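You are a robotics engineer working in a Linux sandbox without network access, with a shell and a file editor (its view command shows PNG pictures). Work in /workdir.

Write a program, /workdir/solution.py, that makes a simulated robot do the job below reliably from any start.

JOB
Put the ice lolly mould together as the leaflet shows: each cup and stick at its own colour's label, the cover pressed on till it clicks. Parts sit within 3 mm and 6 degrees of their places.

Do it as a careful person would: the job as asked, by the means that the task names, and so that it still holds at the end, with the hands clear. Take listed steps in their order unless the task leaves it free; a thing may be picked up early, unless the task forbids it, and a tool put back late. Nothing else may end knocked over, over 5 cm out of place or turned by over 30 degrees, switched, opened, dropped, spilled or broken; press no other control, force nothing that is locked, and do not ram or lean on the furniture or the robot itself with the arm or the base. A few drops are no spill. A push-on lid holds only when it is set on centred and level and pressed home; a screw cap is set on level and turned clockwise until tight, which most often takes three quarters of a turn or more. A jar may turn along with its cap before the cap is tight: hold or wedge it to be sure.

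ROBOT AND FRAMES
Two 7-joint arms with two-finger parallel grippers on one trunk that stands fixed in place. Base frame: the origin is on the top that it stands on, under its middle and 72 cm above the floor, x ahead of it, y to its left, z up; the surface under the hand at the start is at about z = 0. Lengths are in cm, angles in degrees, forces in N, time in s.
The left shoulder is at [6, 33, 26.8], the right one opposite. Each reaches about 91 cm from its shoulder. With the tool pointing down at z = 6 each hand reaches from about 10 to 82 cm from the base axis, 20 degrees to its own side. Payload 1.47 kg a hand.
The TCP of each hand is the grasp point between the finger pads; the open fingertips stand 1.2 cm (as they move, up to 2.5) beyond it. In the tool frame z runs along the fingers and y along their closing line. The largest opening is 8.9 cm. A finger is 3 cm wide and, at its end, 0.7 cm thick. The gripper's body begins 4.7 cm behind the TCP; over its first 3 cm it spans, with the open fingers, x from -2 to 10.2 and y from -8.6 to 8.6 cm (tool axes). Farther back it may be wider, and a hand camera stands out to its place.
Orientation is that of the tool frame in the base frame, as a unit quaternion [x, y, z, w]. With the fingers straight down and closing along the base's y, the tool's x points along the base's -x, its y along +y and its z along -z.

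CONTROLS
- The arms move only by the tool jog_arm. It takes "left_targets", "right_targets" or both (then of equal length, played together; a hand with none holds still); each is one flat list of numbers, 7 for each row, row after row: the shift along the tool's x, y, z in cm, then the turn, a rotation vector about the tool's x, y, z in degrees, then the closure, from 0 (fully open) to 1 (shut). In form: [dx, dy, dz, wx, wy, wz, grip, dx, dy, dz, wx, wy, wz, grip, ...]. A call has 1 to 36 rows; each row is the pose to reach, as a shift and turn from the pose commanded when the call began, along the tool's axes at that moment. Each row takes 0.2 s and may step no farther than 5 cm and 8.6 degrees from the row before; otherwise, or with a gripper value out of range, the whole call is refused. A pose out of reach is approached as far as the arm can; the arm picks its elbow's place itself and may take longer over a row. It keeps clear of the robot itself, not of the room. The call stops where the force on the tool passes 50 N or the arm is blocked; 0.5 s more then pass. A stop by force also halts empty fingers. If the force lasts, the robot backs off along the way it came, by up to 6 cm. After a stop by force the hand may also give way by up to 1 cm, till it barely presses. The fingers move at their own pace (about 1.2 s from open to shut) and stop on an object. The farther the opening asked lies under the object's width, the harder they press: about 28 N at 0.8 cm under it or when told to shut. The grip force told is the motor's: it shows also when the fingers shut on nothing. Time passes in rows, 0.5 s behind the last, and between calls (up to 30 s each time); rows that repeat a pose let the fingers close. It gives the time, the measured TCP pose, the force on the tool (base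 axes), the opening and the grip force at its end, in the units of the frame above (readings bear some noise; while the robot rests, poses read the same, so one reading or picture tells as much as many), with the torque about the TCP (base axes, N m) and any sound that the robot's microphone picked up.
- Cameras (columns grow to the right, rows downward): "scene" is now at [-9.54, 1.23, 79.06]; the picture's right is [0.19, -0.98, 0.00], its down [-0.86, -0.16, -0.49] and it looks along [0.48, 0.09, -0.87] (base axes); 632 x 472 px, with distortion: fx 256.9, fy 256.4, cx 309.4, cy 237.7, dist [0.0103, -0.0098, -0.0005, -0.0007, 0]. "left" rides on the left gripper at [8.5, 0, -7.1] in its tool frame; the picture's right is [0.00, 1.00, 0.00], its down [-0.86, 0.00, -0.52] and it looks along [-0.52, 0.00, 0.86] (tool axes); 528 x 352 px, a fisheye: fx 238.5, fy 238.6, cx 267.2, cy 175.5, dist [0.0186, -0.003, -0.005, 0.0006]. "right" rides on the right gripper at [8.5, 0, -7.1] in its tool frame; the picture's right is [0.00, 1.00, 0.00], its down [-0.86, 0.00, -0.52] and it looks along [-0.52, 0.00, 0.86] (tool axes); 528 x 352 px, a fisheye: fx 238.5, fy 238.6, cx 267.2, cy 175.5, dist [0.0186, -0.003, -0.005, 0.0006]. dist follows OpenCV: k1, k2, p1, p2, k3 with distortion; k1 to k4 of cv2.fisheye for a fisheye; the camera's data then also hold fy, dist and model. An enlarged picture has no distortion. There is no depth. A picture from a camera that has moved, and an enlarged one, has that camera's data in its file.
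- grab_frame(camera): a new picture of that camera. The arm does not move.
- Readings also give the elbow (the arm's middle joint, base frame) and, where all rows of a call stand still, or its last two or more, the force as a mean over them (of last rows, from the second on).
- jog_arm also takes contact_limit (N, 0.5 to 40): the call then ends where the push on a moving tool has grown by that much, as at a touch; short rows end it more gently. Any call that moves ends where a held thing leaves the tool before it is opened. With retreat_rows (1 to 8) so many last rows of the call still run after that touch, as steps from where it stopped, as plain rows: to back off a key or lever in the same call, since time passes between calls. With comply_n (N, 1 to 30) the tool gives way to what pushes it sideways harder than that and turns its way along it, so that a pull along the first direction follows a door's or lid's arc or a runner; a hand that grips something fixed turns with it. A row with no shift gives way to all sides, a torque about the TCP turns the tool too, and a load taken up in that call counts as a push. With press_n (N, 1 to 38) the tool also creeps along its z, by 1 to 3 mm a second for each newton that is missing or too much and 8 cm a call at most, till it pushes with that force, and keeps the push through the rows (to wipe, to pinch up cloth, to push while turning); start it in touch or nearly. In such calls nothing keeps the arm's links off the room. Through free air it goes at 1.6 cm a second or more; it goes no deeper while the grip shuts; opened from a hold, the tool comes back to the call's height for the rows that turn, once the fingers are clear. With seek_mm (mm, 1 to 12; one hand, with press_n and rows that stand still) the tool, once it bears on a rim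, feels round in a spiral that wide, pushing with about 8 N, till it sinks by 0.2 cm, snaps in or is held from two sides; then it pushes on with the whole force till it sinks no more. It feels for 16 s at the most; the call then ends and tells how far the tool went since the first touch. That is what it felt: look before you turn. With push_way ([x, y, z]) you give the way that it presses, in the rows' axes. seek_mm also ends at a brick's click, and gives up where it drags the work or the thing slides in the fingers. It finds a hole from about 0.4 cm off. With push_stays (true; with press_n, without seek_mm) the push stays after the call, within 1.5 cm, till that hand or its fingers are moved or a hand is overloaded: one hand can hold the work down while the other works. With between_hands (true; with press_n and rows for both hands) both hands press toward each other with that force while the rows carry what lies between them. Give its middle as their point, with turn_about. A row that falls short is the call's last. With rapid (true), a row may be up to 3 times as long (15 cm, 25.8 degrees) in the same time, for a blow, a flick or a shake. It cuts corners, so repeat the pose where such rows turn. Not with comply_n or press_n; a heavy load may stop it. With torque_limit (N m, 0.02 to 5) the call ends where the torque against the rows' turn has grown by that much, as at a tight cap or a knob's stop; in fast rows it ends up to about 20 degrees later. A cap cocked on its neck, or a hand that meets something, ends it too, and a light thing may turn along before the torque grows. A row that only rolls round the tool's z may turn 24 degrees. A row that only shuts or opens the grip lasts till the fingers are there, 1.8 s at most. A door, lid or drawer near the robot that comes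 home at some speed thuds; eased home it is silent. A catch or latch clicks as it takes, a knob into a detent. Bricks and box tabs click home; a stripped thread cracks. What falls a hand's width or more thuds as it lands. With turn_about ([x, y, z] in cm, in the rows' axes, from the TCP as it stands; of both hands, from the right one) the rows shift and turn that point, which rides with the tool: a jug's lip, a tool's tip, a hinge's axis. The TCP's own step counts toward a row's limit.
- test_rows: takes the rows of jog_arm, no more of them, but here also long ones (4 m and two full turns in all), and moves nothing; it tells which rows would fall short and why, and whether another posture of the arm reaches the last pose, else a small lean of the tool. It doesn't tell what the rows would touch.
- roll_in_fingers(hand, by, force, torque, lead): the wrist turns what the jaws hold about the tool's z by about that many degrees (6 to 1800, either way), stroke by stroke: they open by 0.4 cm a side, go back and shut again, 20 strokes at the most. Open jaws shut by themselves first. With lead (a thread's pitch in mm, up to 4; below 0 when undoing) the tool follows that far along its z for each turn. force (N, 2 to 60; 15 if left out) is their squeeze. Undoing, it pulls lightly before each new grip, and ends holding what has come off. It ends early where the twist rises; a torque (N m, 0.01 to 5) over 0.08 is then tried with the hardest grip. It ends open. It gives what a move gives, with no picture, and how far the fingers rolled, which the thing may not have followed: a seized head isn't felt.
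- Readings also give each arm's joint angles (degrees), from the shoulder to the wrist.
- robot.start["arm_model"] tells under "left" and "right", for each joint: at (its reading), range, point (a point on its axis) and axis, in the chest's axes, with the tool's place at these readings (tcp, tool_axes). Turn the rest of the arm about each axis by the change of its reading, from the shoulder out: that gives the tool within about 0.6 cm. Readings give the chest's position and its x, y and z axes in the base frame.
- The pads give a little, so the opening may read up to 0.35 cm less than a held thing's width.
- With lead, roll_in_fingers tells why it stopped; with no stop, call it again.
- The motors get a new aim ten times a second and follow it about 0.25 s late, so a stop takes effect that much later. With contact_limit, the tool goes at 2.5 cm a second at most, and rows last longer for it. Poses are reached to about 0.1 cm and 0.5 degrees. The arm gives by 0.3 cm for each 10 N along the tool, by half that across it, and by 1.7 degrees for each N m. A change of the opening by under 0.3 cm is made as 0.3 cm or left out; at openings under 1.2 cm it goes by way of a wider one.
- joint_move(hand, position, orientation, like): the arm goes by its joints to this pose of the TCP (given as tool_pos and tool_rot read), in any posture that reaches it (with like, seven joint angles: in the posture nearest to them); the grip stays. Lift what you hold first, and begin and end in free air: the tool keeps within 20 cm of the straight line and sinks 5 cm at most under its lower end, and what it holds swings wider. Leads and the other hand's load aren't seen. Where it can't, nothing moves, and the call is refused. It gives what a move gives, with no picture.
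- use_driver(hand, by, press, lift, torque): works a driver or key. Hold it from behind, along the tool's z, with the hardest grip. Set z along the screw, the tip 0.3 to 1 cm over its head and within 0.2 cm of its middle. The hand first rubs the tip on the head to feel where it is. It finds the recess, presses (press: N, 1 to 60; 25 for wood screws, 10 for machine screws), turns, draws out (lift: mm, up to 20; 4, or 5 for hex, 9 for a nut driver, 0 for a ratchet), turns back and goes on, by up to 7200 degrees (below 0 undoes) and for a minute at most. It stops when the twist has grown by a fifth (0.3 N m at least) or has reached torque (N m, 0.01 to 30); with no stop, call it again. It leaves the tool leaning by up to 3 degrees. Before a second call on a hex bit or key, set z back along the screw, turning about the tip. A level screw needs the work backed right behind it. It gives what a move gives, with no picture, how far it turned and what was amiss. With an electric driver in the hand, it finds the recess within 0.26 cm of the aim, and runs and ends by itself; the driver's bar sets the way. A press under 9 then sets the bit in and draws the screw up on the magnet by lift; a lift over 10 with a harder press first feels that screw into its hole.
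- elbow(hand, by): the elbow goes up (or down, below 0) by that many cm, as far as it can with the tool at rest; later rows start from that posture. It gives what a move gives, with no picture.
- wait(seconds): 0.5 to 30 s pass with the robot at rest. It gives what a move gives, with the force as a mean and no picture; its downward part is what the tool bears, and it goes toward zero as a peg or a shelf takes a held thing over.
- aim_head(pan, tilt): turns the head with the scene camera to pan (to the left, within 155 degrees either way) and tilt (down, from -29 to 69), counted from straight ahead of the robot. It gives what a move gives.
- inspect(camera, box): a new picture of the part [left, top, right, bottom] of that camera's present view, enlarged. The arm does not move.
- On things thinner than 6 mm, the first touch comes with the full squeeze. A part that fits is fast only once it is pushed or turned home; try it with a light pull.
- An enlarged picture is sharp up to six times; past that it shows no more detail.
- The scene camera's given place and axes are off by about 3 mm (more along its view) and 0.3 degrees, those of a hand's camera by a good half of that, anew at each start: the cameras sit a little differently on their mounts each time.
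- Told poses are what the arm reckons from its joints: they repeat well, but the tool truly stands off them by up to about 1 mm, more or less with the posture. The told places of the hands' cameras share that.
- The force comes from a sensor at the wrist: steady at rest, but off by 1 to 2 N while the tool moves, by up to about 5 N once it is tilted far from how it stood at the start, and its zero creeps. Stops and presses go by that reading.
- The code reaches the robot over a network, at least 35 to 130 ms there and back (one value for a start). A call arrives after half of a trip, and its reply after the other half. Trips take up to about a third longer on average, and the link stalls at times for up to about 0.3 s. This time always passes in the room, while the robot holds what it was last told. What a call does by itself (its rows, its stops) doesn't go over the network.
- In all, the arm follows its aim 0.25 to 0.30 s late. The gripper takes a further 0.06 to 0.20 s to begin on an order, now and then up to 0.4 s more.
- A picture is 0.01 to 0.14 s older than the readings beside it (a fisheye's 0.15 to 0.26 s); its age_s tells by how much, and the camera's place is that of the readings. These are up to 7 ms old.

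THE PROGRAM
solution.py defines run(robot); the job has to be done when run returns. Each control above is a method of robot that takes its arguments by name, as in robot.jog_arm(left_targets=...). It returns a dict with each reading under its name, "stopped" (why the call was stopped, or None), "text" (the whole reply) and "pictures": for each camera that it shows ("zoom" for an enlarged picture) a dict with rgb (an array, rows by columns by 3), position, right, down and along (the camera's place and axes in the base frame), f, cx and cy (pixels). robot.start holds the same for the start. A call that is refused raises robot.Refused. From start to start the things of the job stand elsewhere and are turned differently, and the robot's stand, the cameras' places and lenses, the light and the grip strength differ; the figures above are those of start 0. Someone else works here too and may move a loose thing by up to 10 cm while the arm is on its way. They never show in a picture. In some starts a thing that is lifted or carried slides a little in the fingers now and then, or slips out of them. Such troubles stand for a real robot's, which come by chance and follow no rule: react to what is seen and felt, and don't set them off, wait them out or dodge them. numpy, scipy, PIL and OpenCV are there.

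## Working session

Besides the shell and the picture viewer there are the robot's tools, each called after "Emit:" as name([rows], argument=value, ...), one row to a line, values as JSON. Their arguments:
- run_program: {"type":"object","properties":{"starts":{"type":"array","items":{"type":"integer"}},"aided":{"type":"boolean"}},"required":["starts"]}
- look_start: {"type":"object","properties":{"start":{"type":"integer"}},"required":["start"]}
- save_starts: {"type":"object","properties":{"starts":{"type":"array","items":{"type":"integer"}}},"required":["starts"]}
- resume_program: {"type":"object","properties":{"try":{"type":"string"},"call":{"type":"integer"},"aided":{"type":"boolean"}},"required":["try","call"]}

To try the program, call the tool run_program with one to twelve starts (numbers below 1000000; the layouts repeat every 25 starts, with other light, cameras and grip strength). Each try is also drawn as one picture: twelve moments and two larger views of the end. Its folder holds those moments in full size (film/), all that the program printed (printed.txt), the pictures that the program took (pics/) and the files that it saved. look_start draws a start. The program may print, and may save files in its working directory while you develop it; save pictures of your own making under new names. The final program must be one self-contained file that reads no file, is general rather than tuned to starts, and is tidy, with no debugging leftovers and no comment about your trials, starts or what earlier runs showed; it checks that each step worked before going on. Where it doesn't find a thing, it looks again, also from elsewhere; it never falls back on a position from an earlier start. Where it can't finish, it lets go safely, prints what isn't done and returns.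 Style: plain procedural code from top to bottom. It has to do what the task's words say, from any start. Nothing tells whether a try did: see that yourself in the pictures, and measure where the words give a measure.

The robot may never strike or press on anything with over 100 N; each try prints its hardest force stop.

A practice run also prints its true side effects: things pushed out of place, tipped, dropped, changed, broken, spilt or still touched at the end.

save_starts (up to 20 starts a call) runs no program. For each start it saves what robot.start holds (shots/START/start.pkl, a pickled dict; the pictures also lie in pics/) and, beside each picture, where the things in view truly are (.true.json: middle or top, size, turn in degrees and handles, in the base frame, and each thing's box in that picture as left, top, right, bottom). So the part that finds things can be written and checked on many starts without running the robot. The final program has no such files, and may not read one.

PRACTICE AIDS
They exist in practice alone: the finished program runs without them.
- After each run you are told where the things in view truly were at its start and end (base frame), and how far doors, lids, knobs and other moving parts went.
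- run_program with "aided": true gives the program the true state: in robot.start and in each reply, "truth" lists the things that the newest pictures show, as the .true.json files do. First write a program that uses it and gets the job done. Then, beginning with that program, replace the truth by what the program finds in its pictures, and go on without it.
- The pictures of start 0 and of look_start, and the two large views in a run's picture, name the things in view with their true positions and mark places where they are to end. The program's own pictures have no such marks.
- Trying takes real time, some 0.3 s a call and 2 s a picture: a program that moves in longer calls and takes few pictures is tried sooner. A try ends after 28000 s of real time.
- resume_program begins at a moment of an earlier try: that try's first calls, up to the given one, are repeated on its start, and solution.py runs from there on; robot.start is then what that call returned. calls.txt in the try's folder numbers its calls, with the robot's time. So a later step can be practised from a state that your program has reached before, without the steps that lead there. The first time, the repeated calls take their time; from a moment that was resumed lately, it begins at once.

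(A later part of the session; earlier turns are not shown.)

```bash
cd /workdir && cat src/p6_task.py
```

```text
# ---------------------------------------------------------------- handling the parts

# How each kind of part may be held by its top: a cost, the width that the fingers close on, and the point between them.
TOP_GRIPS = {'cup': ((0, 5.5, shift(z=7.5)), (8, 3.3, shift(z=7.5) @ turn(z=90))),
             'cover': ((0, 5.6, shift(z=1.8)), (3, 5.6, shift(x=-3, z=1.8)), (3, 5.6, shift(x=3, z=1.8))),
             'stick': ((0, 1.0, shift(z=7.2) @ turn(z=90)), (8, 2.2, shift(z=7.2)))}
# How it may be held when it lies: a cost, its widths along its own x and y, and the point between the fingers.
SIDE_GRIPS = {'cup': ((0, (2.45, 4.45), (0, 0, 2.4)), (8, (3.3, 5.5), (0, 0, 6.9))),
              'cover': ((0, (5.6, 5.6), (6, 0, 1.5)), (0, (5.6, 5.6), (-6, 0, 1.5))),
              'stick': ((0, (0.3, 1.3), (0, 0, 2.5)), (8, (1.0, 2.2), (0, 0, 7.2)))}
# The height of a part's foot while it is carried, and just before it goes into its place.
CARRY, HOVER = 14.5, {'cup': 9.0, 'cover': 10.6, 'stick': 10.0}
PLAY, TOUCH = 2.0, 3.0


def leaning(point, across, spare=1.0):
    """Grips round a point, upright or leaning and either way round, that reach at most `spare` below it; with costs."""
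    grips = []
    for cost, lean, aside in ((0, 0, 0), (4, -20, 0), (7, 15, 0), (12, 45, 1)):
        depth = min((spare - (1.3 - aside) * abs(np.sin(np.radians(lean)))) / np.cos(np.radians(lean)), 1.3)
        if depth > 0.5 or not lean:
            grips += [(cost, point @ turn(z=flip) @ DOWN @ turn(y=lean) @ shift(aside, 0, depth - tip_reach(across)))
                      for flip in (0, 180)]
    return grips


def usual_grips(name):
    _, across, point = TOP_GRIPS[kind_of(name)][0]
    return across, [grip for _, grip in leaning(point, across)[:2]]


def grips_for(name):
    """The ways to pick a part up as it now rests, as (cost, width, grips with their own costs)."""
    pose, kind = things[name], kind_of(name)
    if is_upright(pose):
        return [(cost, across, leaning(point, across)) for cost, across, point in TOP_GRIPS[kind]]
    axis, options = int(abs(pose[2, 1]) < 0.5), []
    for cost, widths, point in SIDE_GRIPS[kind]:
        point = shift(*carry(pose, point)) @ turn(z=heading(pose[:3, axis]) + 90)
        options.append((cost, widths[axis], leaning(inverse(pose) @ point, widths[axis], point[2, 3] - 0.3)))
    return options


def leaves_top_free(name, grip, across):
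    """Whether the other hand could take a part by its top while it is held in this grip."""
    top_width, top_grips = usual_grips(name)
    giver, taker = hand_spheres(across + PLAY), hand_spheres(top_width + PLAY)
    return any((cdist(carry(grip, giver[:, :3]), carry(top, taker[:, :3])) - giver[:, 3:] - taker[:, 3]).min() > 0.6
               for top in top_grips)


def is_upright(pose):
    return slope(pose[:3, 2]) < 35


def placing_ways(name, grip):
    """Ways that show the rack from beside it and then lead a part, held in this grip, into its place."""
    ways = []
    for flip, side in itertools.product((0, 180), (-9, 9)):
        seat = things['rack'] @ places[name] @ turn(z=flip)
        over = shift(z=CARRY - seat[2, 3]) @ seat @ grip
        beside = things['rack'] @ shift(z=CARRY) @ turn(z=flip) @ grip @ shift(y=side)
        ways.append(line(shift(z=over[2, 3] - beside[2, 3]) @ beside, over, 3)[:-1] + line(over, seat @ grip, 3))
    return ways


def picking_plans(name):
    """For each hand and width of grip: the least cost, the hand, the width, the grips, their ways and their costs."""
    plans = []
    for cost, across, grips in grips_for(name):
        for hand in HANDS:
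            if plans and min(plan[0] for plan in plans) < cost + 4:
                continue
            extra = cost + np.array([lean_cost for lean_cost, _ in grips], float)
            if is_upright(things[name]):
                placing = [best_way(hand, placing_ways(name, grip), across + PLAY, (name, inverse(grip)), name, [])[0]
                           for _, grip in grips[::2]]
                extra += np.minimum(np.repeat(placing, 2), 60 if kind_of(name) == 'stick' else 20)
            else:
                extra += [0 if leaves_top_free(name, grip, across) else 20 for _, grip in grips]
            ways = [line(shift(z=CARRY - 1) @ things[name] @ grip, things[name] @ grip) for _, grip in grips]
            costs = rate_ways(hand, ways, across + PLAY, None, name, [])[0] + extra
            plans.append((costs.min(), hand, across, [grip for _, grip in grips], ways, extra))
    return sorted(plans, key=lambda plan: plan[0])


def close_on(hand, name, pose, across):
    """Shuts the fingers on a part that is at this pose, and makes sure that they hold it."""
    set_opening(hand, across - 1.0)
    if not across - 0.45 < width(hand) < across + 0.4:
        found = width(hand)
        set_opening(hand, max(across, found) + PLAY)
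        raise Setback(f'the fingers closed to {found} cm on the {name}')
    rig[hand]['holding'] = width(hand)
    loads[hand] = name, inverse(tool(hand)) @ pose


def let_go(hand):
    name, held = loads.pop(hand)
    things[name] = tool(hand) @ held
    set_opening(hand, width(hand) + PLAY)


def pick_up(name):
    for _, hand, across, grips, ways, extra in picking_plans(name):
        best = start_way(hand, ways, across + PLAY, name, extra)
        if best is not None:
            break
    else:
        lost.add(name)
        raise Setback(f'neither hand can get at the {name}')
    grip = grips[best]
    set_opening(hand, across + PLAY)
    if not sight(take_picture(hand), name):
        raise Setback(f'the {name} has been moved')
    goal = things[name] @ grip
    slide(hand, shift(z=max(LOOSE_TOP + 3 - goal[2, 3], 4)) @ goal)
    pose, share = refit(take_picture(hand), name, things[name], 0.5)
    if share < SURE:
        raise Setback(f'the {name} has been moved')
    things[name], goal = pose, pose @ grip
    slide(hand, shift(z=tool(hand)[2, 3] - goal[2, 3]) @ goal)
    slide(hand, goal, 0.5, contact_limit=TOUCH)
    if apart(tool(hand), goal)[0] > 0.4:
        raise Setback(f'the fingers met something on their way to the {name}')
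    close_on(hand, name, pose, across)
    del things[name]
    rise(hand, CARRY)


def check_grip(picture, hand):
    """Measures how a part sits in the fingers; it can only slide and turn between their flats."""
    name, held = loads[hand]
    pose, shape = tool(hand) @ held, SHAPES[kind_of(name)]
    fits = [fit(picture, shape, tool(hand) @ shift(z=slid) @ held, tool(hand) @ shift(z=1.5), [1, 0.1, 1, 0.5, 10, 1.5],
                colour_of(name), [(hand_shape(width(hand)), tool(hand))], 0.5) for slid in (0, 0.8)]
    pose, share = max(fits, key=lambda result: result[1])
    if share > 0.4:
        loads[hand] = name, inverse(tool(hand)) @ pose


def hand_over(giver):
    """Turns a part over in the air and passes it to the other hand, which takes it by its top."""
    taker, (name, held), random = other(giver), loads[giver], rig['random']
    across, grips = usual_grips(name)

    def approaches(spot):
        return [line(spot @ grip @ shift(z=-7), spot @ grip, 3) for grip in grips]

    spots = [shift(*random.uniform([22, -18, 22], [42, 18, 30])) @ turn(z=random.uniform(0, 360))
             @ turn(y=random.uniform(-45, 45)) for _ in range(80)]
    offers = [line(spot @ inverse(held), spot @ inverse(held) @ shift(z=-6), 2) for spot in spots]
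    giving, postures = rate_ways(giver, offers, width(giver), loads[giver], None, [], 10)
    taking = rate_ways(taker, sum(map(approaches, spots), []), across + PLAY, None, None, [], 10)[0]
    costs = {k: giving[k] + best_way(taker, approaches(spots[k]), across + PLAY, mate=postures[k, :1])[0]
             for k in np.argsort(giving + taking.reshape(-1, 2).min(1))[:12]}
    best = min(costs, key=costs.get)
    if not np.isfinite(costs[best]):
        set_down(giver)
        raise Setback(f'the {name} has to be gripped anew to pass it on')
    park(taker, postures[best])
    travel(giver, postures[best, 0])
    set_opening(taker, across + PLAY)
    best = start_way(taker, approaches(tool(giver) @ held), across + PLAY)
    if best is None:
        raise Setback(f'the {taker} hand cannot get at the {name}')
    pose = tool(giver) @ held
    picture, hands = take_picture(taker, carry(pose, [0, 0, 5]), 8), [(hand_shape(width(h)), tool(h)) for h in HANDS]
    for reach in (1.2, 0.4):
        pose, share = fit(picture, SHAPES[kind_of(name)], pose, tool(giver) @ shift(z=1.5), [0.7, 0.2, 0.7, 1, 10, 2],
                          colour_of(name), hands, reach)
    if share < SURE:
        raise Setback(f'the {taker} hand does not see the {name}')
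    loads[giver], goal = (name, inverse(tool(giver)) @ pose), pose @ grips[best]
    slide(taker, goal @ shift(z=-4))
    slide(taker, goal, 0.5, contact_limit=TOUCH)
    if apart(tool(taker), goal)[0] > 0.6:
        slide(taker, tool(taker) @ shift(z=-6))
        raise Setback(f'the {taker} hand was stopped on its way to the {name}')
    close_on(taker, name, pose, across)
    del loads[giver]
    set_opening(giver, width(giver) + PLAY)
    slide(giver, tool(giver) @ shift(z=-6))


def put_in(hand):
    """Takes the held part to its place and lowers it till it bears on something."""
    name, held = loads[hand]
    kind, ways = kind_of(name), placing_ways(name, inverse(held))
    best = start_way(hand, ways, width(hand) + PLAY)
    if best is None:
        set_down(hand)
        raise Setback(f'the {name} has to be gripped anew to reach its place')
    seat = ways[best][-1] @ held
    picture = take_picture(hand)
    check_grip(picture, hand)
    if not sight(picture, 'rack'):
        raise Setback('the rack has been moved')

    def tool_at(height):
        goal = nearest_way_round(things['rack'] @ places[name], seat)
        return shift(z=height - goal[2, 3]) @ goal @ inverse(loads[hand][1])

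    slide(hand, tool_at(CARRY))
    slide(hand, tool_at(HOVER[kind]), 0.5, contact_limit=TOUCH)
    if kind != 'cover':
        picture = take_picture(hand, carry(seat, [0, 0, 9]), 9)
        check_grip(picture, hand)
        pose, share = refit(picture, 'rack', things['rack'], 0.4)
        if share < SURE:
            raise Setback('the rack has been moved')
        note('rack', pose)
        slide(hand, tool_at(HOVER[kind]))
    slide(hand, tool_at(seat[2, 3] - 0.2), 0.3, contact_limit=TOUCH)
    lacking = (tool(hand) @ loads[hand][1])[2, 3] - seat[2, 3]
    if lacking > 1.2:
        raise Setback(f'the {name} stopped {lacking:.1f} cm short of its place')
    let_go(hand)
    rise(hand, CARRY)
    return hand


def set_down(hand):
    """Sets the held part on a free patch of the table, where both hands reach it."""
    name, held = loads[hand]
    rise(hand, CARRY)
    centres, _, link = spheres(hand, joints(hand)[None], width(hand), loads[hand])
    drop = centres[0, link == 7, 2].min()
    lengths = {'leaflet': 24, 'rack': 12, 'cover': 12, 'wood stand': 10}
    taken = [carry(pose, np.linspace([-1, 0, 0], [1, 0, 0], 9) * lengths.get(part, 0)) for part, pose in things.items()]
    taken = np.vstack(taken + [(0, 0, 0), (12, 0, 0), (12, 33, 0), (12, -33, 0)])
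    spots = carry(rig['table'], [(x, y, 0) for x in range(-62, -15, 4) for y in range(14, 107, 4)])
    merits = np.minimum(cdist(spots, taken).min(1), 18) - np.linalg.norm(spots - [33, 0, 0], axis=1) / 6
    middle = (tool(hand) @ held)[:3, 3] * [1, 1, 0]
    goals = [shift(*spot) @ turn(z=yaw) @ shift(*-middle) @ tool(hand)
             for spot in spots[np.argsort(-merits)[:3]] for yaw in (0, 90, 180, 270)]
    start_way(hand, [line(goal, shift(z=1 - drop) @ goal, 3) for goal in goals], width(hand) + PLAY)
    slide(hand, shift(z=-drop - 1) @ tool(hand), 0.5, contact_limit=TOUCH)
    let_go(hand)
    lost.add(name)
    rise(hand)


def look_at_place(name):
    """Brings a hand over a part's place; gives that hand."""
    over = things['rack'] @ places[name] @ shift(z=CARRY - 4)
    hand = go_and_look([over @ grip for grip in usual_grips(name)[1]], HANDS)
    if not hand:
        raise Setback(f'no hand gets over the place of the {name}')
    return hand


def press_cover(hand):
    """Presses on the middle of the cover with the shut fingers, harder and harder, till it clicks."""
    set_opening(hand, 0)
    top = nearest_way_round(things['rack'] @ shift(z=RACK_TOP + COVER_TOP + tip_reach(0)) @ DOWN, tool(hand))
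    slide(hand, shift(z=3) @ top)
    slide(hand, shift(z=-0.3) @ top, 0.3, contact_limit=TOUCH)
    if abs(tool(hand)[2, 3] - top[2, 3] - 0.3) < 1.0:
        for _ in range(10):
            if has_clicked() or slide(hand, shift(z=-0.25) @ tool(hand))['stopped']:
                break
    rise(hand, CARRY)


def has_clicked():
    return any('snap' in sound or 'click' in sound for sound in sounds)


def check_place(picture, name):
    """Measures whether a part sits in its place."""
    rack, share = refit(picture, 'rack', things['rack'], 0.5)
    if share < SURE:
        lost.update(('rack', name))
        raise Setback('the rack has been moved')
    note('rack', rack)
    seat = rack @ places[name]
    pose, share = fit(picture, shape_of(name, seat), seat, seat @ shift(z=6 * (name != 'cover')),
                      [0.3, 0.3, 0.3, 3, 3, 5], colour_of(name), screens(name, seat), 0.6)
    distance, angle = apart(pose @ shift(z=4.5), seat @ shift(z=4.5))
    if share < 0.45 or distance > 0.4 or angle > 6:
        things[name] = pose
        lost.update([name] * (share < 0.45))
        raise Setback(f'the {name} does not sit in its place')


def is_about_in_place(name):
    seat = things['rack'] @ places[name]
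    distance, angle = apart(nearest_way_round(things[name], seat) @ shift(z=4.5), seat @ shift(z=4.5))
    return distance < 0.9 and angle < 10


def mount(name):
    """One attempt to bring a part to its place, from whatever state an earlier attempt has left."""
    for needed in ['rack'] + [name] * (not loads):
        if needed in lost or needed not in things:
            survey(needed)
    if not loads and is_about_in_place(name):
        hand = look_at_place(name)
    else:
        if not loads:
            pick_up(name)
        for hand, (_, held) in list(loads.items()):
            if not is_upright(DOWN @ held):
                hand_over(hand)
        hand = put_in(*loads)
    if name == 'cover' and not has_clicked():
        press_cover(hand)
        if not has_clicked():
            raise Setback('the cover has not clicked')
    check_place(take_picture(hand, carry(things['rack'] @ places[name], [0, 0, 5]), 13), name)
    mounted.append(name)
    note('rack', things['rack'])


def persist(step, *arguments):
    """Tries a step again after a setback, with the hands lifted clear."""
    for _ in range(9):
        try:
            return step(*arguments)
        except Setback as setback:
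            print(f'Trying again: {setback}.')
        for hand in HANDS:
            with contextlib.suppress(Setback):
                rise(hand, CARRY)
    return step(*arguments)


def get_bearings():
    if 'rack' in lost or not lost:
        survey('rack')
    find_places()


def run(robot):
    now.update(robot.start)
    rig.update(robot=robot, random=np.random.default_rng(0), lenses=dict(robot.start['pictures']))
    for hand in HANDS:
        rig[hand] = model_arm(hand)
        rig[hand].update(closure=0.0, offset=calibrate(hand))
    overview = dict(rig['lenses']['scene'])
    rig['table'] = find_table(overview)
    things['leaflet'] = locate(overview, 'leaflet')[0]
    try:
        persist(get_bearings)
        for name in PARTS:
            persist(mount, name)
    except Setback as setback:
        print(f'Giving up: {setback}. Not in place:', ', '.join(name for name in PARTS if name not in mounted))
    for hand in HANDS:
        with contextlib.suppress(Setback):
            if hand in loads:
                set_down(hand)
            park(hand)
```

```bash
cd /workdir && cat src/p4_arms.py
```

```text
# ---------------------------------------------------------------- what is known

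HANDS = ('left', 'right')
rig = {}      # the robot, the model of each arm, the table and the closure last asked of each hand
now = {}      # the newest readings
things = {}   # the pose of each thing that has been found and is not held, by name
places = {}   # where each part belongs, in the rack's frame
mounted = []  # the parts that have been put there
loads = {}    # for a hand that holds a part: the part's name and its pose in the tool frame
lost = set()  # the things that are no longer where they were last seen
sounds = []   # what the microphone has picked up


class Setback(Exception):
    """A step has not worked."""


def kind_of(name):
    return name.split()[-1]


def colour_of(name):
    return name.split()[0] if ' ' in name else None


def other(hand):
    return HANDS[hand == 'left']


def tool(hand):
    pose = shift(*now[hand + '_tool_pos'])
    pose[:3, :3] = Rotation.from_quat(now[hand + '_tool_rot']).as_matrix()
    return pose


def joints(hand):
    return np.array(now[hand + '_joint angles'], float)


def width(hand):
    return now[hand + '_grip_width']


# ---------------------------------------------------------------- the arms and the room they need

# The right arm as rods (link, from, to, radius), measured from the shoulder with the joints at FOLDED.
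# The left arm is its mirror image.
FOLDED = np.array([0, 0, 0, 180, 0, 0, 0.0])
RODS = ((0, (0, -1.5, 0), (0, 5, 0), 5.0), (1, (0, 8.5, 0), (0, 8.5, 9), 5.0), (1, (0, 8.5, 9), (0, 0, 15), 5.0),
        (2, (0, 0, 15), (0, 0, 23), 4.7), (2, (5.2, 2, 29.3), (5.2, -7.5, 29.3), 4.6),
        (3, (5.2, -8, 29.3), (13, -8, 19), 4.5), (3, (13, -8, 19), (13, 2, 17), 4.5),
        (4, (13, 0, 17), (13, 0, 7), 4.5), (4, (13, -4.5, 4), (13, -4.5, -5), 3.9),
        (5, (13, 1.5, -5), (20.6, 0, -3.5), 4.1), (5, (20.6, 0, -3.5), (20.6, 0, -13), 4.1))
MAST = (((0, 0, 1), (0, 0, 3), 6.5), ((-9, 0, 9), (5.5, 0, 9), 3.6), ((-1, 0, 11), (-16, 0, 72), 3.8),
        ((-16, 0, 76), (-11, 0, 80), 8.0))
ARM_ROOM, HAND_ROOM, WAY_ROOM = 1.5, 0.5, 1.2
LOOSE_TOP = 10.0  # nothing that may be moved about stands higher
# The walls stand this far off the table; the side wall gives way to a barred window behind its jamb.
WALL, JAMB, BARS = 1.5, -61.0, 8.0


def beads(start, end, radius):
    """A rod as a row of spheres: x, y, z and radius."""
    count = 2 + int(np.linalg.norm(np.subtract(end, start)) / radius)
    return np.linspace([*start, radius], [*end, radius], count)


def hand_spheres(opening):
    tip, gap = tip_reach(opening), opening / 2
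    finger = [(x, gap + 0.35, tip - back, 0.35) for x in (-1.25, 0, 1.25) for back in (0.35, 1.5, 2.7, 3.85)]
    finger += [(0, gap + 0.8, tip - 1.5, 0.65), (0, gap + 0.8, tip - 2.7, 0.65), (0, gap + 1.3, tip - 4.4, 1.4)]
    side = [(0, gap + 2.8, tip - 6.3, 1.5), (0, gap / 2 + 3.6, -6.8, 1.7), (0, 1.7, -6.8, 2.6), (0, 1.3, -10, 3.2)]
    middle = [(0, 0, -13, 4.0), (-3.8, 0, -9.8, 2.4), (9.5, 0, -8, 2.4), (6, 0, -10.5, 1.5)]
    half = np.vstack([finger, np.add(side, [0, 0, 0, HAND_ROOM])])
    return np.vstack([half, half * [1, -1, 1, 1], np.add(middle, [0, 0, 0, HAND_ROOM])])


def links(arm, angles):
    """For each row of joint angles, the poses of the seven links and of the tool."""
    pose, poses = np.eye(4), []
    for j in range(7):
        step = np.tile(np.eye(4), (len(angles), 1, 1))
        turns = np.outer(angles[:, j] - arm['at'][j], arm['axis'][j])
        step[:, :3, :3] = Rotation.from_rotvec(turns, degrees=True).as_matrix()
        step[:, :3, 3] = arm['point'][j] - step[:, :3, :3] @ arm['point'][j]
        pose = pose @ step
        poses.append(pose)
    return np.stack(poses + [pose @ arm['tool']], 1)


def model_arm(hand):
    model, chest = now['arm_model'][hand], shift(*now['chest position'])
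    chest[:3, :3] = np.transpose(now['chest axes'])
    axes = np.array(model['axis']) @ chest[:3, :3].T
    arm = {'at': np.array(model['at']), 'range': np.array(model['range']), 'point': carry(chest, model['point']),
           'axis': axes / np.linalg.norm(axes, axis=1, keepdims=True), 'tool': tool(hand),
           'side': np.sign(axes[0, 2]), 'link': [], 'spheres': []}
    folded = inverse(links(arm, FOLDED[None])[0]) @ shift(*arm['point'][0])
    for link, start, end, radius in RODS:
        for sphere in beads(start, end, radius + ARM_ROOM):
            arm['link'].append(link)
            arm['spheres'].append([*carry(folded[link], sphere[:3] * [1, arm['side'], 1]), sphere[3]])
    return arm


def spheres(hand, angles, opening, load=None):
    """For each row of joint angles, the centres of spheres that fill the arm and its load; their radii and links."""
    arm, local = rig[hand], [hand_spheres(opening)]
    for centre, half in SHAPES[kind_of(load[0])]['blocks'] if load else ():
        corners = list(itertools.product(*[np.linspace(-h, h, 2 + int(h / 1.5)) for h in half]))
        local.append(np.column_stack([carry(load[1] @ centre, corners), np.zeros(len(corners))]))
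    local = np.vstack([arm['spheres']] + local)
    link = np.array(arm['link'] + [7] * (len(local) - len(arm['link'])))
    poses = links(arm, angles)[:, link]
    return np.einsum('nsij,sj->nsi', poses[..., :3, :3], local[:, :3]) + poses[..., :3, 3], local[:, 3], link


def clearance(hand, angles, opening, load=None, target=None, mate=None, floor=0.0):
    """For each row of joint angles, the room that is left round the arm, and round the hand with its load.

    The thing named `target` does not count. `mate` holds the postures of the other arm, if not its present one.
    """
    centres, radii, link = spheres(hand, angles, opening, load)
    x, y, z = np.moveaxis(carry(inverse(rig['table']), centres), -1, 0)
    gaps = np.min([z - floor, WALL - x, y + BARS, np.hypot(np.maximum(JAMB - x, 0), np.maximum(y + WALL, 0))], 0)
    low = z - radii < 33
    for name, pose in things.items():
        for centre, half in SHAPES[kind_of(name)]['blocks'] if name != target else ():
            beyond = np.abs(carry(inverse(pose @ centre), centres[low])) - half
            gap = np.linalg.norm(np.maximum(beyond, 0), axis=1) + np.minimum(beyond.max(1), 0)
            gaps[low] = np.minimum(gaps[low], gap)
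    fixed = [beads(*carry(turn(z=now['head pan, tilt'][0]), rod[:2]), rod[2]) for rod in MAST]
    fixed += [beads(rig[side]['point'][0] * [1, 1, 0], rig[side]['point'][0], 6.0) for side in HANDS]
    for posture in [joints(other(hand))] if mate is None else mate:
        balls, sizes, _ = spheres(other(hand), posture[None], width(other(hand)), loads.get(other(hand)))
        fixed.append(np.column_stack([balls[0], sizes]))
    fixed = np.vstack(fixed)
    for k in np.flatnonzero(link >= 1):
        others = fixed if link[k] >= 3 else fixed[np.linalg.norm(fixed[:, :2] - rig[hand]['point'][0, :2], axis=1) > 1]
        gaps[:, k] = np.minimum(gaps[:, k], (cdist(centres[:, k], others[:, :3]) - others[:, 3]).min(1))
    upper, lower = link <= 2, link >= 5
    between = np.linalg.norm(centres[:, lower, None] - centres[:, None, upper], axis=-1) - radii[upper] + ARM_ROOM
    gaps[:, lower] = np.minimum(gaps[:, lower], between.min(2))
    gaps -= radii
    return gaps[:, link < 7].min(1), gaps[:, link == 7].min(1)


def solve(arm, angles, goals, rounds):
    """Leads each row of joint angles to its goal for the tool; also tells which got there within their ranges."""
    for _ in range(rounds):
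        poses = links(arm, angles)
        tips = poses[:, 7, :3, 3]
        twist = Rotation.from_matrix(goals[:, :3, :3] @ poses[:, 7, :3, :3].transpose(0, 2, 1)).as_rotvec()
        error = np.hstack([(goals[:, :3, 3] - tips) / 30, twist])
        axes = np.einsum('njab,jb->nja', poses[:, :7, :3, :3], arm['axis'])
        points = np.einsum('njab,jb->nja', poses[:, :7, :3, :3], arm['point']) + poses[:, :7, :3, 3]
        rates = np.concatenate([np.cross(axes, tips[:, None] - points) / 30, axes], 2)
        step = (rates @ np.linalg.solve(rates.transpose(0, 2, 1) @ rates + 1e-3 * np.eye(6), error[..., None]))[..., 0]
        angles = angles + np.degrees(step / np.maximum(1, np.abs(step).max(1, keepdims=True) / 0.5))
        angles[:, 6] = (angles[:, 6] + 180) % 360 - 180
    margin = np.array([8, 4, 8, 2, 8, 6, 10])
    inside = ((angles > arm['range'][:, 0] + margin) & (angles < arm['range'][:, 1] - margin)).all(1)
    return angles, inside & (angles[:, 3] > 38) & (np.abs(error).max(1) < 1e-3)


def rate_ways(hand, ways, opening, load=None, target=None, mate=None, tries=30):
    """Finds postures for each way, which is a row of tool poses to be passed in straight lines.

    Gives the cost of each way (infinite where it is blocked or out of reach) and the joint angles at its poses.
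    Where a way leads down, the load is meant to touch and does not count.
    """
    arm, ways, random = rig[hand], np.array(ways), rig['random']
    goals = np.repeat(ways, tries, 0)
    wrists = goals[:, 0, :3, 3] - 20 * goals[:, 0, :3, 2] - arm['point'][0]
    seeds = np.tile([0, -10, 0, 120, 0, 70, 0.0], (len(goals), 1))
    seeds[2::6, 3:6], seeds[5::6, 3:6] = (150, 160, -60), (150, -160, -60)
    wild = np.tile(np.linspace(0, 1.4, tries), len(ways))[:, None]
    swivel = 45 * wild * random.normal(size=(len(goals), 1))
    seeds += swivel * [1, 0, -1, 0, 0, 0, 0] + wild * random.normal(size=seeds.shape) * [15, 20, 15, 10, 30, 15, 90]
    seeds[:, 0] += arm['side'] * heading(wrists.T)
    seeds[1::tries] = joints(hand)
    angles, good = solve(arm, seeds, goals[:, 0], 25)
    costs = (np.abs(angles - joints(hand)) @ [2, 2, 2, 1, 1, 1, 0.5] + np.abs(angles) @ [0, 0, 1, 0, 2, 0, 0]) / 100
    rows, room = np.flatnonzero(good), np.full(len(goals), 4.0)
    postures = np.repeat(angles[:, None], ways.shape[1], 1)
    for k in range(ways.shape[1]):
        if len(rows):
            before = postures[rows, max(k - 1, 0)]
            postures[rows, k], good = solve(arm, before, goals[rows, k], 6)
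            aloft = ways[0, k, 2, 3] > ways[0, 0, 2, 3] - 1
            arm_room, hand_room = clearance(hand, postures[rows, k], opening, load if aloft else None, target, mate)
            room[rows] = np.minimum(room[rows], np.minimum(arm_room, 2 * hand_room + 1))
            rows = rows[good & (np.abs(postures[rows, k] - before).max(1) < 45) & (arm_room > 0) & (hand_room > 0.05)]
    costs = np.where(np.isin(np.arange(len(goals)), rows), costs + 4 - room, np.inf).reshape(len(ways), tries)
    return costs.min(1), postures[costs.argmin(1) + tries * np.arange(len(ways))]


def line(start, end, count=4):
    """Poses from one to another, for poses that are turned alike."""
    return list(np.linspace(start, end, count))


def route(hand, goal):
    """Postures between which the joints can move in straight lines, from the present one to `goal`."""
    limits, random, ends = (rig[hand]['range'] + [10, -10]).T, rig['random'], np.array([joints(hand), goal])

    def room(angles):
        return np.minimum(*clearance(hand, angles, width(hand), loads.get(hand), floor=LOOSE_TOP))

    def free_part(a, b):
        angles = np.linspace(a, b, 2 + int(np.abs(b - a) @ [1, 1, 0.7, 0.7, 0.4, 0.4, 0.2] / 2.5))
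        needed = np.minimum((end_room - 0.1 + 0.03 * cdist(angles, ends)).min(1), WAY_ROOM)
        for k in range(0, len(angles), 25):
            free = room(angles[k:k + 25]) >= needed[k:k + 25]
            if not free.all():
                return angles[max(k + np.argmin(free) - 3, 0)], False
        return b, True

    end_room, trees = room(ends), [[end] for end in ends[:, None]]
    for attempt in range(400):
        aim = ends[1]
        if attempt:
            aim = ends[0] + random.uniform(size=7 if attempt % 3 == 0 else 1) * (ends[1] - ends[0])
            aim = np.clip(aim + random.uniform(3, min(10 + attempt, 60)) * random.normal(size=7), *limits)
        for tree in trees[::-1 if attempt % 2 else 1]:
            branch = min(tree, key=lambda branch: np.linalg.norm(branch[-1] - aim))
            aim, arrived = free_part(branch[-1], aim)
            tree.append(np.vstack([branch, aim]))
        if arrived:
            rest, stops = list(trees[0][-1][1:]) + list(trees[1][-1][-2::-1]), [ends[0]]
            while rest:
                k = next((k for k in range(len(rest) - 1, 0, -1) if free_part(stops[-1], rest[k])[1]), 0)
                stops, rest = stops + [rest[k]], rest[k + 1:]
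            return stops
    raise Setback(f'the {hand} arm finds no free way')


# ---------------------------------------------------------------- moving


def call(control, **arguments):
    try:
        reply = getattr(rig['robot'], control)(**arguments)
    except rig['robot'].Refused as refusal:
        raise Setback(f'{control} was refused: {refusal}') from None
    now.update(reply)
    sounds.extend(line for line in reply['text'].splitlines() if line.startswith('heard'))
    return reply


def check_loads():
    for hand, (name, pose) in list(loads.items()):
        if width(hand) < rig[hand]['holding'] - 0.45:
            del loads[hand]
            lost.add(name)
            raise Setback(f'the {name} has slipped out of the fingers')


def travel(hand, goal):
    stops = route(hand, goal)
    for start, end in zip(stops, stops[1:]):
        count = 1 + int((np.abs(end - start) / [45, 45, 45, 45, 70, 70, 180]).max())
        for angles in np.linspace(start, end, count + 1)[1:]:
            pose = links(rig[hand], angles[None])[0, 7]
            reply = call('joint_move', hand=hand, position=pose[:3, 3].tolist(), like=angles.tolist(),
                         orientation=Rotation.from_matrix(pose[:3, :3]).as_quat().tolist())
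            check_loads()
            if reply['stopped'] or apart(tool(hand), pose)[0] > 1:
                raise Setback(f'the {hand} arm was stopped on its way: {reply["stopped"]}')


def slide(hand, goal, pace=2.0, **limits):
    """Moves the tool in a straight line, by `pace` for each row."""
    step = inverse(tool(hand)) @ goal
    move = np.r_[step[:3, 3], turn_of(step)]
    count = min(1 + int(max(np.linalg.norm(move[:3]) / pace, np.linalg.norm(move[3:]) / 5)), 36)
    rows = [[*move * (k + 1) / count, rig[hand]['closure']] for k in range(count)]
    reply = call('jog_arm', **{hand + '_targets': np.ravel(rows).tolist()}, **limits)
    check_loads()
    return reply


def set_opening(hand, opening):
    rig[hand]['closure'] = float(np.clip(1 - opening / OPEN, 0, 1))
    call('jog_arm', **{hand + '_targets': [0, 0, 0, 0, 0, 0, rig[hand]['closure']] * 2})


def rise(hand, height=14.0):
    """Lifts a hand straight up until its fingertips and what it holds are at least this high."""
    centres, radii, link = spheres(hand, joints(hand)[None], width(hand), loads.get(hand))
    lacking = height - (centres[0, :, 2] - radii)[link == 7].min()
    if lacking > 0.5:
        slide(hand, shift(z=lacking) @ tool(hand))


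def park(hand, mate=()):
    """Raises an arm on its own side, where it hides nothing and leaves room for these postures of the other."""
    options = np.array([[swing, lean, 0, 45 + lean, 0, 135, roll] for swing in range(-140, 141, 10)
                        for lean in (-15, 0) for roll in (np.clip(joints(hand)[6], -150, 150), -90, 0, 90)], float)
    costs = 1 + np.abs(options - joints(hand)).sum(1) / 100
    if tool(hand)[2, 3] > 55:
        options, costs = np.vstack([joints(hand), options]), np.r_[0, costs]
    room = np.minimum(*clearance(hand, options, width(hand), loads.get(hand), mate=[joints(other(hand)), *mate]))
    best = options[np.argmin(costs + np.abs(options[:, 0] + 25) / 30 - 4 * np.minimum(room, 2.5))]
    if np.abs(best - joints(hand)).max() > 1:
        rise(hand)
        travel(hand, best)


def best_way(hand, ways, opening, load=None, target=None, mate=None):
    """Of several ways, the cheapest: its cost, its number and the joint angles at its poses."""
    costs, postures = rate_ways(hand, ways, opening, load, target, mate)
    best = int(np.argmin(costs))
    return costs[best], best, postures[best]


def start_way(hand, ways, opening, target=None, extra=0.0):
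    """Parks the other arm and goes to the start of the best of these ways; gives its number, or None."""
    for mate in ([], None):
        costs, postures = rate_ways(hand, ways, opening, loads.get(hand), target, mate)
        best = int(np.argmin(costs + extra))
        if not np.isfinite(costs[best]):
            return None
        if mate is not None and other(hand) not in loads:
            park(other(hand), postures[best])
    travel(hand, postures[best, 0])
    return best
```

```bash
cd /workdir && cat src/p5_looking.py src/p2_vision.py
```

```text
# ---------------------------------------------------------------- looking

DOWN = turn(x=180)
SURE = 0.55  # a thing is taken as seen when this share of its edges is found


def calibrate(hand):
    """How far a hand's camera is off its told place, from where it sees the fingers."""
    fingers, share = fit(rig['lenses'][hand], finger_shape(width(hand)), tool(hand), tool(hand),
                         [0.3, 0.3, 0.3, 0.02, 0.02, 0.02], 'dark', reach=0.5)
    return (inverse(tool(hand)) @ fingers)[:3, 3] * (share > 0.25)


def take_picture(camera, centre=None, radius=0.0):
    """A new picture; with `centre`, an enlarged one of what lies within `radius` of it."""
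    if centre is None:
        picture = dict(call('grab_frame', camera=camera)['pictures'][camera])
    else:
        lens = rig['lenses'][camera]
        if camera in HANDS:
            centre = carry(rig[camera]['tool'] @ inverse(tool(camera)), centre)
        size = np.array(lens['rgb'].shape[1::-1])
        half = min(lens['f'] * np.arctan2(radius, np.linalg.norm(centre - lens['position'])), size.min() / 2)
        half = half * (size / size.min() if camera == 'scene' else 1)
        middle = np.clip(project(lens, centre), half, size - half)
        box = np.r_[middle - half, middle + half].round().astype(int).tolist()
        picture = dict(call('inspect', camera=camera, box=box)['pictures']['zoom'])
    if camera in HANDS:
        picture['position'] = picture['position'] - tool(camera)[:3, :3] @ rig[camera]['offset']
    return picture


def shape_of(name, pose):
    if name == 'rack' and 'cover' in mounted:
        return COVERED_RACK
    if kind_of(name) == 'stick' and slope(pose[:3, 2]) < 30:
        return SLOTTED_STICK
    return SHAPES[kind_of(name)]


def screens(name, pose):
    """The shapes and poses of all that may hide a thing which is at this pose."""
    poses = {other_name: other_pose for other_name, other_pose in things.items() if other_name != name}
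    if name == 'rack':
        poses.update({part: pose @ places[part] for part in mounted})
        if 'cover' in mounted:
            del poses['cover']
    poses.update({part: tool(hand) @ held for hand, (part, held) in loads.items() if part != name})
    return ([(SHAPES[kind_of(part)], at) for part, at in poses.items() if np.linalg.norm(at[:2, 3] - pose[:2, 3]) < 30]
            + [(hand_shape(width(hand)), tool(hand)) for hand in HANDS if tool(hand)[2, 3] < 55])


def nearest_way_round(pose, like):
    """The parts look the same after half a turn about their own z."""
    return min(pose, pose @ turn(z=180), key=lambda option: apart(option, like)[1])


def note(name, pose):
    things[name] = pose
    if name == 'rack':
        things.update({part: pose @ places[part] for part in mounted})


def refit(picture, name, pose, reach):
    return fit_resting(picture, shape_of(name, pose), pose, colour_of(name), screens(name, pose), reach)


def is_plausible(picture, name, pose):
    """Whether the thing would be on the table, and neither a drawing in the leaflet nor a part of the mould."""
    middle = carry(pose, SHAPES[kind_of(name)]['solids'][0]['points'].mean(0))
    x, y, _ = carry(inverse(rig['table']), middle)
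    if not (-TABLE_SIZE[0] < x < 0 < y < TABLE_SIZE[1]):
        return False
    solids = [(SHAPES[kind_of(part)], things[part]) for part in ['leaflet'] + mounted * (name != 'rack')
              if part in things and part != name and colour_of(part) in (None, colour_of(name))]
    return not screened(picture['position'], middle[None], solids, -1.0)[0]


def locate(picture, name):
    """Seeks a thing all over a picture. Gives its likeliest pose and the share of its edges that show there."""
    if kind_of(name) in OUTLINES:
        starts = [pose for _, pose in large_guesses(picture, kind_of(name))[:4]]
    else:
        starts = []
        for options in small_guesses(picture, colour_of(name)):
            least = max(0.3, options[0][0] - 0.12)
            starts += [pose for overlap, kind, pose in options if kind == kind_of(name) and overlap > least][:4]
    if name in things:
        starts = [things[name]] + [nearest_way_round(pose, things[name]) for pose in starts]
    fits = [refit(picture, name, pose, 1.0) for pose in starts if is_plausible(picture, name, pose)]
    return max(fits, key=lambda result: result[1], default=(None, 0.0))


def sight(picture, name):
    """Finds a thing anew where it should show, and tells whether it still is about where it was."""
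    pose, share = locate(picture, name)
    if share < SURE:
        lost.add(name)
        raise Setback(f'the {name} is not where it was')
    distance, angle = apart(pose, things[name])
    note(name, pose)
    return distance < 2.5 and angle < 20


def go_and_look(poses, hands):
    """Brings the hand that gets there most easily to one of these poses; gives that hand, if there is one."""
    ways = [[pose] for pose in poses]
    for hand in sorted(hands, key=lambda hand: best_way(hand, ways, width(hand), loads.get(hand), mate=[])[0]):
        if start_way(hand, ways, width(hand)) is not None:
            return hand
    return None


def survey(needed):
    """Looks over the table for all loose things, and then from other places till the needed one is found."""
    for hand in HANDS:
        if hand not in loads:
            park(hand)
    held = [name for name, _ in loads.values()]
    sought, shares = [name for name in ['rack', *PARTS, 'wood stand'] if name not in mounted + held], {}

    def examine(picture):
        for name in sought:
            pose, share = locate(picture, name)
            if share > shares.get(name, SURE):
                shares[name] = share
                note(name, pose)
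                lost.discard(name)

    for y in (25, 55, 85):
        examine(take_picture('scene', carry(rig['table'], [-40, y, 3]), 32))
    last = things[needed][:2, 3] if needed in things else np.zeros(2)
    spots = [carry(rig['table'], [x, y, 28]) for x in (-32, -55) for y in (20, 45, 70, 95)]
    for spot in sorted(spots, key=lambda spot: np.linalg.norm(spot[:2] - last)):
        if needed not in shares:
            hand = go_and_look([shift(*spot) @ turn(z=yaw) @ DOWN for yaw in range(0, 360, 45)], list(loads) or HANDS)
            if hand:
                examine(take_picture(hand))
    if needed not in shares:
        raise Setback(f'the {needed} is nowhere to be seen')


def read_labels(picture):
    """Notes where each part belongs, if the picture shows the four labels."""
    rack = things['rack']
    side = np.sign(carry(inverse(rack), picture['position'])[1])
    spots = carry(rack, [[(hole + x, side * LABEL_Y, LABEL_Z + z) for x in np.linspace(-1.4, 1.4, 9)
                          for z in (-0.3, 0, 0.3)] for hole in HOLES])
    pixels = project(picture, spots)
    matches = {colour: (read(tint(picture, colour), pixels) * in_frame(picture, pixels)).mean(1) for colour in COLOURS}
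    order = max(itertools.permutations(COLOURS), key=lambda order: sum(matches[c][k] for k, c in enumerate(order)))
    if sorted(matches[colour][k] for k, colour in enumerate(order))[1] > 0.4:
        places['cover'] = shift(z=RACK_TOP)
        for colour, hole in zip(order, HOLES):
            places[colour + ' cup'] = shift(hole, 0, RACK_TOP - CUP_RIM)
            places[colour + ' stick'] = shift(hole, 0, RACK_TOP + COVER_TOP - BLADE)


def find_places():
    """The labels are on one long side of the rack: tries the head's camera, then a hand's from either side."""
    picture = take_picture('scene', things['rack'][:3, 3] + 5 * UP, 14)
    sight(picture, 'rack')
    read_labels(picture)
    near = np.sign(carry(inverse(things['rack']), picture['position'])[1])
    for side in (-near, near):
        if not places:
            poses = [things['rack'] @ shift(y=side * LABEL_Y) @ turn(z=90 * side + yaw) @ shift(out, 0, 20) @ DOWN
                     for yaw in (-20, 0, 20) for out in (1, 4)]
            hand = go_and_look(poses, HANDS)
            if hand:
                picture = take_picture(hand)
                sight(picture, 'rack')
                read_labels(picture)
    if not places:
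        raise Setback('the labels cannot be read')

# ---------------------------------------------------------------- pictures


def project(picture, points):
    """The pixels at which points of the base frame show."""
    offset = np.asarray(points, float) - picture['position']
    x, y, z = (offset @ picture[axis] for axis in ('right', 'down', 'along'))
    k = picture.get('dist')
    if picture.get('model') == 'fisheye':
        radius = np.hypot(x, y) + 1e-9
        angle = np.arctan2(radius, z)
        scale = angle * np.polyval([k[3], k[2], k[1], k[0], 1], angle ** 2) / radius
        x, y = x * scale, y * scale
    else:
        x, y = x / np.maximum(z, 0.1), y / np.maximum(z, 0.1)
        if k is not None:
            r2 = np.minimum(x * x + y * y, 3.0)
            scale = np.polyval([k[4], k[1], k[0], 1], r2)
            x, y = (x * scale + 2 * k[2] * x * y + k[3] * (r2 + 2 * x * x),
                    y * scale + 2 * k[3] * x * y + k[2] * (r2 + 2 * y * y))
    return np.stack([picture['cx'] + picture['f'] * x, picture['cy'] + picture.get('fy', picture['f']) * y], -1) - 0.5


def in_frame(picture, pixels, margin=2):
    rows, columns = picture['rgb'].shape[:2]
    inside = ((pixels >= margin) & (pixels <= [columns - 1 - margin, rows - 1 - margin])).all(-1)
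    if picture.get('model') == 'fisheye':
        inside &= np.linalg.norm(pixels - [picture['cx'], picture['cy']], axis=-1) < 0.48 * columns - margin
    return inside


def read(image, pixels):
    """The image's values at a two-dimensional array of pixels."""
    pixels = np.clip(pixels, -1e4, 1e4).astype(np.float32)
    return cv2.remap(image, pixels[..., 0], pixels[..., 1], cv2.INTER_LINEAR)


def ramp(values, zero, one):
    return np.clip((values - zero) / (one - zero), 0, 1)


def tint(picture, name):
    """A map of how well each pixel matches a colour; it is kept with the picture."""
    if name not in picture:
        rgb = cv2.GaussianBlur(picture['rgb'].astype(np.float32), (0, 0), 0.8)
        hue, saturation, value = cv2.split(cv2.cvtColor(rgb + 3, cv2.COLOR_RGB2HSV))
        red, green, blue = cv2.split(np.log(rgb + 8))
        if name in HUES:
            (first, low, high, last), (pale, rich) = HUES[name]
            picture[name] = (ramp(hue, first, low) * ramp(hue, last, high)
                             * ramp(saturation, pale, rich) * ramp(value, 10, 22))
        else:
            picture[name] = {'dark': ramp(value, 90, 40), 'red': red - green,
                             'grey': 2 * (green - red) + 0.5 * blue, 'wood': ramp(green - blue, 0.3, 0.5)}[name]
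    return picture[name]


HUES = {'yellow': ((34, 41, 60, 68), (0.35, 0.6)), 'purple': ((235, 255, 310, 335), (0.15, 0.35)),
        'green': ((62, 78, 125, 145), (0.2, 0.4)), 'orange': ((8, 15, 29, 36), (0.52, 0.78))}

# ---------------------------------------------------------------- fitting a shape to its edges


def screened(eye, points, things, short=0.35):
    """Which lines of sight meet one of the (shape, pose) things at least `short` before their points."""
    hidden = np.zeros(len(points), bool)
    for shape, pose in things:
        back = inverse(pose)
        origin = carry(back, eye)
        rays = carry(back, points) - origin
        end = 1 - short / np.linalg.norm(rays, axis=1)
        for body in shape['solids']:
            normals, offsets = body['planes'][:, :3], body['planes'][:, 3]
            rate = rays @ normals.T + 1e-12
            meet = -(normals @ origin + offsets) / rate
            enter, leave = np.where(rate < 0, meet, 0).max(1), np.where(rate > 0, meet, np.inf).min(1)
            hidden |= enter < np.minimum(leave, end)
    return hidden


def edge_points(picture, shape, pose, others):
    """Points on the shape's visible edges, in its own frame, each with its outward direction."""
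    eye = carry(inverse(pose), picture['position'])
    lines = [(loop, False) for loop in shape['loops'] if eye[2] > loop[0, 2]]
    for body in shape['solids']:
        rays = body['points'] - eye
        toward = (rays / np.linalg.norm(rays, axis=1, keepdims=True)).mean(0)
        flat = rays @ np.linalg.svd(toward[None])[2][1:].T / (rays @ toward)[:, None]
        lines.append((body['points'][cv2.convexHull(flat.astype(np.float32), returnPoints=False).ravel()], True))
    points, outward, is_rim = [], [], []
    for line, rim in lines:
        steps = np.roll(line, -1, 0) - line
        pixels = project(picture, carry(pose, line))
        lengths = np.minimum(np.linalg.norm(np.roll(pixels, -1, 0) - pixels, axis=1), 600) + 1e-6
        marks = np.arange(2, lengths.sum(), np.clip(lengths.sum() / 40, 2.5, 7))
        index = np.searchsorted(np.cumsum(lengths), marks)
        share = 1 - (np.cumsum(lengths)[index] - marks) / lengths[index]
        on_line = line[index] + share[:, None] * steps[index]
        across = np.cross(steps[index], on_line - eye)
        across /= np.linalg.norm(across, axis=1, keepdims=True) + 1e-12
        points.append(on_line)
        outward.append(across * np.sign((across * (on_line - line.mean(0))).sum(1, keepdims=True)))
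        is_rim.append(np.full(len(marks), rim))
    points, outward, is_rim = np.vstack(points), np.vstack(outward), np.concatenate(is_rim)
    world, beside = carry(pose, points), carry(pose, points + 0.08 * outward)
    keep = in_frame(picture, project(picture, world), 4)
    keep &= ~np.where(is_rim, screened(picture['position'], beside, [(shape, pose)], -1e3),
                      screened(picture['position'], world, [(shape, pose)], 0.5))
    for side in (-0.12, 0.12):
        keep &= ~screened(picture['position'], carry(pose, points + side * outward), others)
    return points[keep], outward[keep]


def edge_offsets(picture, pixels, normals, window, colour):
    """How far along its normal the likeliest edge lies from each pixel, and how clear it is."""
    steps = np.arange(-int(2.5 * window) - 4, int(2.5 * window) + 5)
    sideways = normals[:, ::-1] * [1.5, -1.5]
    lanes = [pixels[:, None] + k * sideways[:, None] + steps[:, None] * normals[:, None] for k in (-1, 0, 1)]
    rgb = picture['rgb'].astype(np.float32)
    blur = max(0.8, window / 6)
    profile = cv2.GaussianBlur(sum(read(rgb, lane) for lane in lanes) / 3, (2 * int(3 * blur) + 1, 1), blur)
    strength = np.linalg.norm(np.gradient(profile, axis=1), axis=2) * blur
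    clear = strength / (strength + 5)
    if colour:
        match, gap = sum(read(tint(picture, colour), lane) for lane in lanes) / 3, int(2.5 + blur)
        clear *= ramp(np.roll(match, gap, 1) - np.roll(match, -gap, 1), 0.05, 0.5)
    clear *= (strength >= np.roll(strength, 1, 1)) & (strength > np.roll(strength, -1, 1))
    best = 3 + np.argmax((clear * np.exp(-0.5 * (steps / window) ** 2))[:, 3:-3], 1)
    rows = np.arange(len(pixels))
    before, peak, after = (strength[rows, best + k] for k in (-1, 0, 1))
    fraction = np.clip(0.5 * (after - before) / (2 * peak - before - after + 1e-6), -0.5, 0.5)
    return steps[best] + fraction, clear[rows, best]


def fit(picture, shape, pose, frame, spread, colour=None, others=(), reach=0.6):
    """Moves a shape onto its edges in the picture.

    It may shift along and turn about the axes of `frame` by about the six values of `spread`, and the edges
    are sought `reach` far. Gives the new pose and the share of its visible edges that were found.
    """
    scale = picture['f'] / np.linalg.norm(pose[:3, 3] - picture['position'])
    stiffness = np.diag(1 / np.square(spread))
    change, moved, found = np.zeros(6), pose, 0.0
    for window in np.geomspace(max(reach * scale, 3), 1.6, 6):
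        points, outward = edge_points(picture, shape, moved, others)
        if len(points) < 15:
            return pose, 0.0
        for _ in range(3):
            world = carry(moved, points)
            pixels = project(picture, world)
            rates = np.stack([project(picture, world + 0.01 * axis) - pixels for axis in np.eye(3)], 2) / 0.01
            normals = np.einsum('nij,nj->ni', rates, outward @ moved[:3, :3].T)
            normals /= np.linalg.norm(normals, axis=1, keepdims=True) + 1e-9
            offsets, clear = edge_offsets(picture, pixels, normals, window, colour)
            pull = np.einsum('ni,nij->nj', normals, rates)
            lever = world - carry(frame, change[:3])
            rows = np.hstack([pull @ frame[:3, :3], np.radians(np.cross(lever, pull)) @ frame[:3, :3]])
            step = np.zeros(6)
            for _ in range(3):
                weights = clear / (1 + ((offsets - rows @ step) / (0.6 * window)) ** 2) * 40 / window / len(points)
                step = np.linalg.solve(rows.T * weights @ rows + stiffness,
                                       rows.T * weights @ offsets - stiffness @ change)
            change += step
            moved = frame @ shift(*change[:3]) @ turn(*change[3:]) @ inverse(frame) @ pose
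        found = np.mean((np.abs(offsets - rows @ step) < 1.0 + 0.025 * scale) & (clear > 0.3))
    return moved, float(found)


def fit_resting(picture, shape, pose, colour=None, others=(), reach=0.6, height=0.1):
    """Fits a thing that rests on something level: it may slide and turn about the vertical."""
    return fit(picture, shape, pose, shift(*pose[:3, 3]), [3, 3, height, 0.15, 0.15, 20], colour, others, reach)
```

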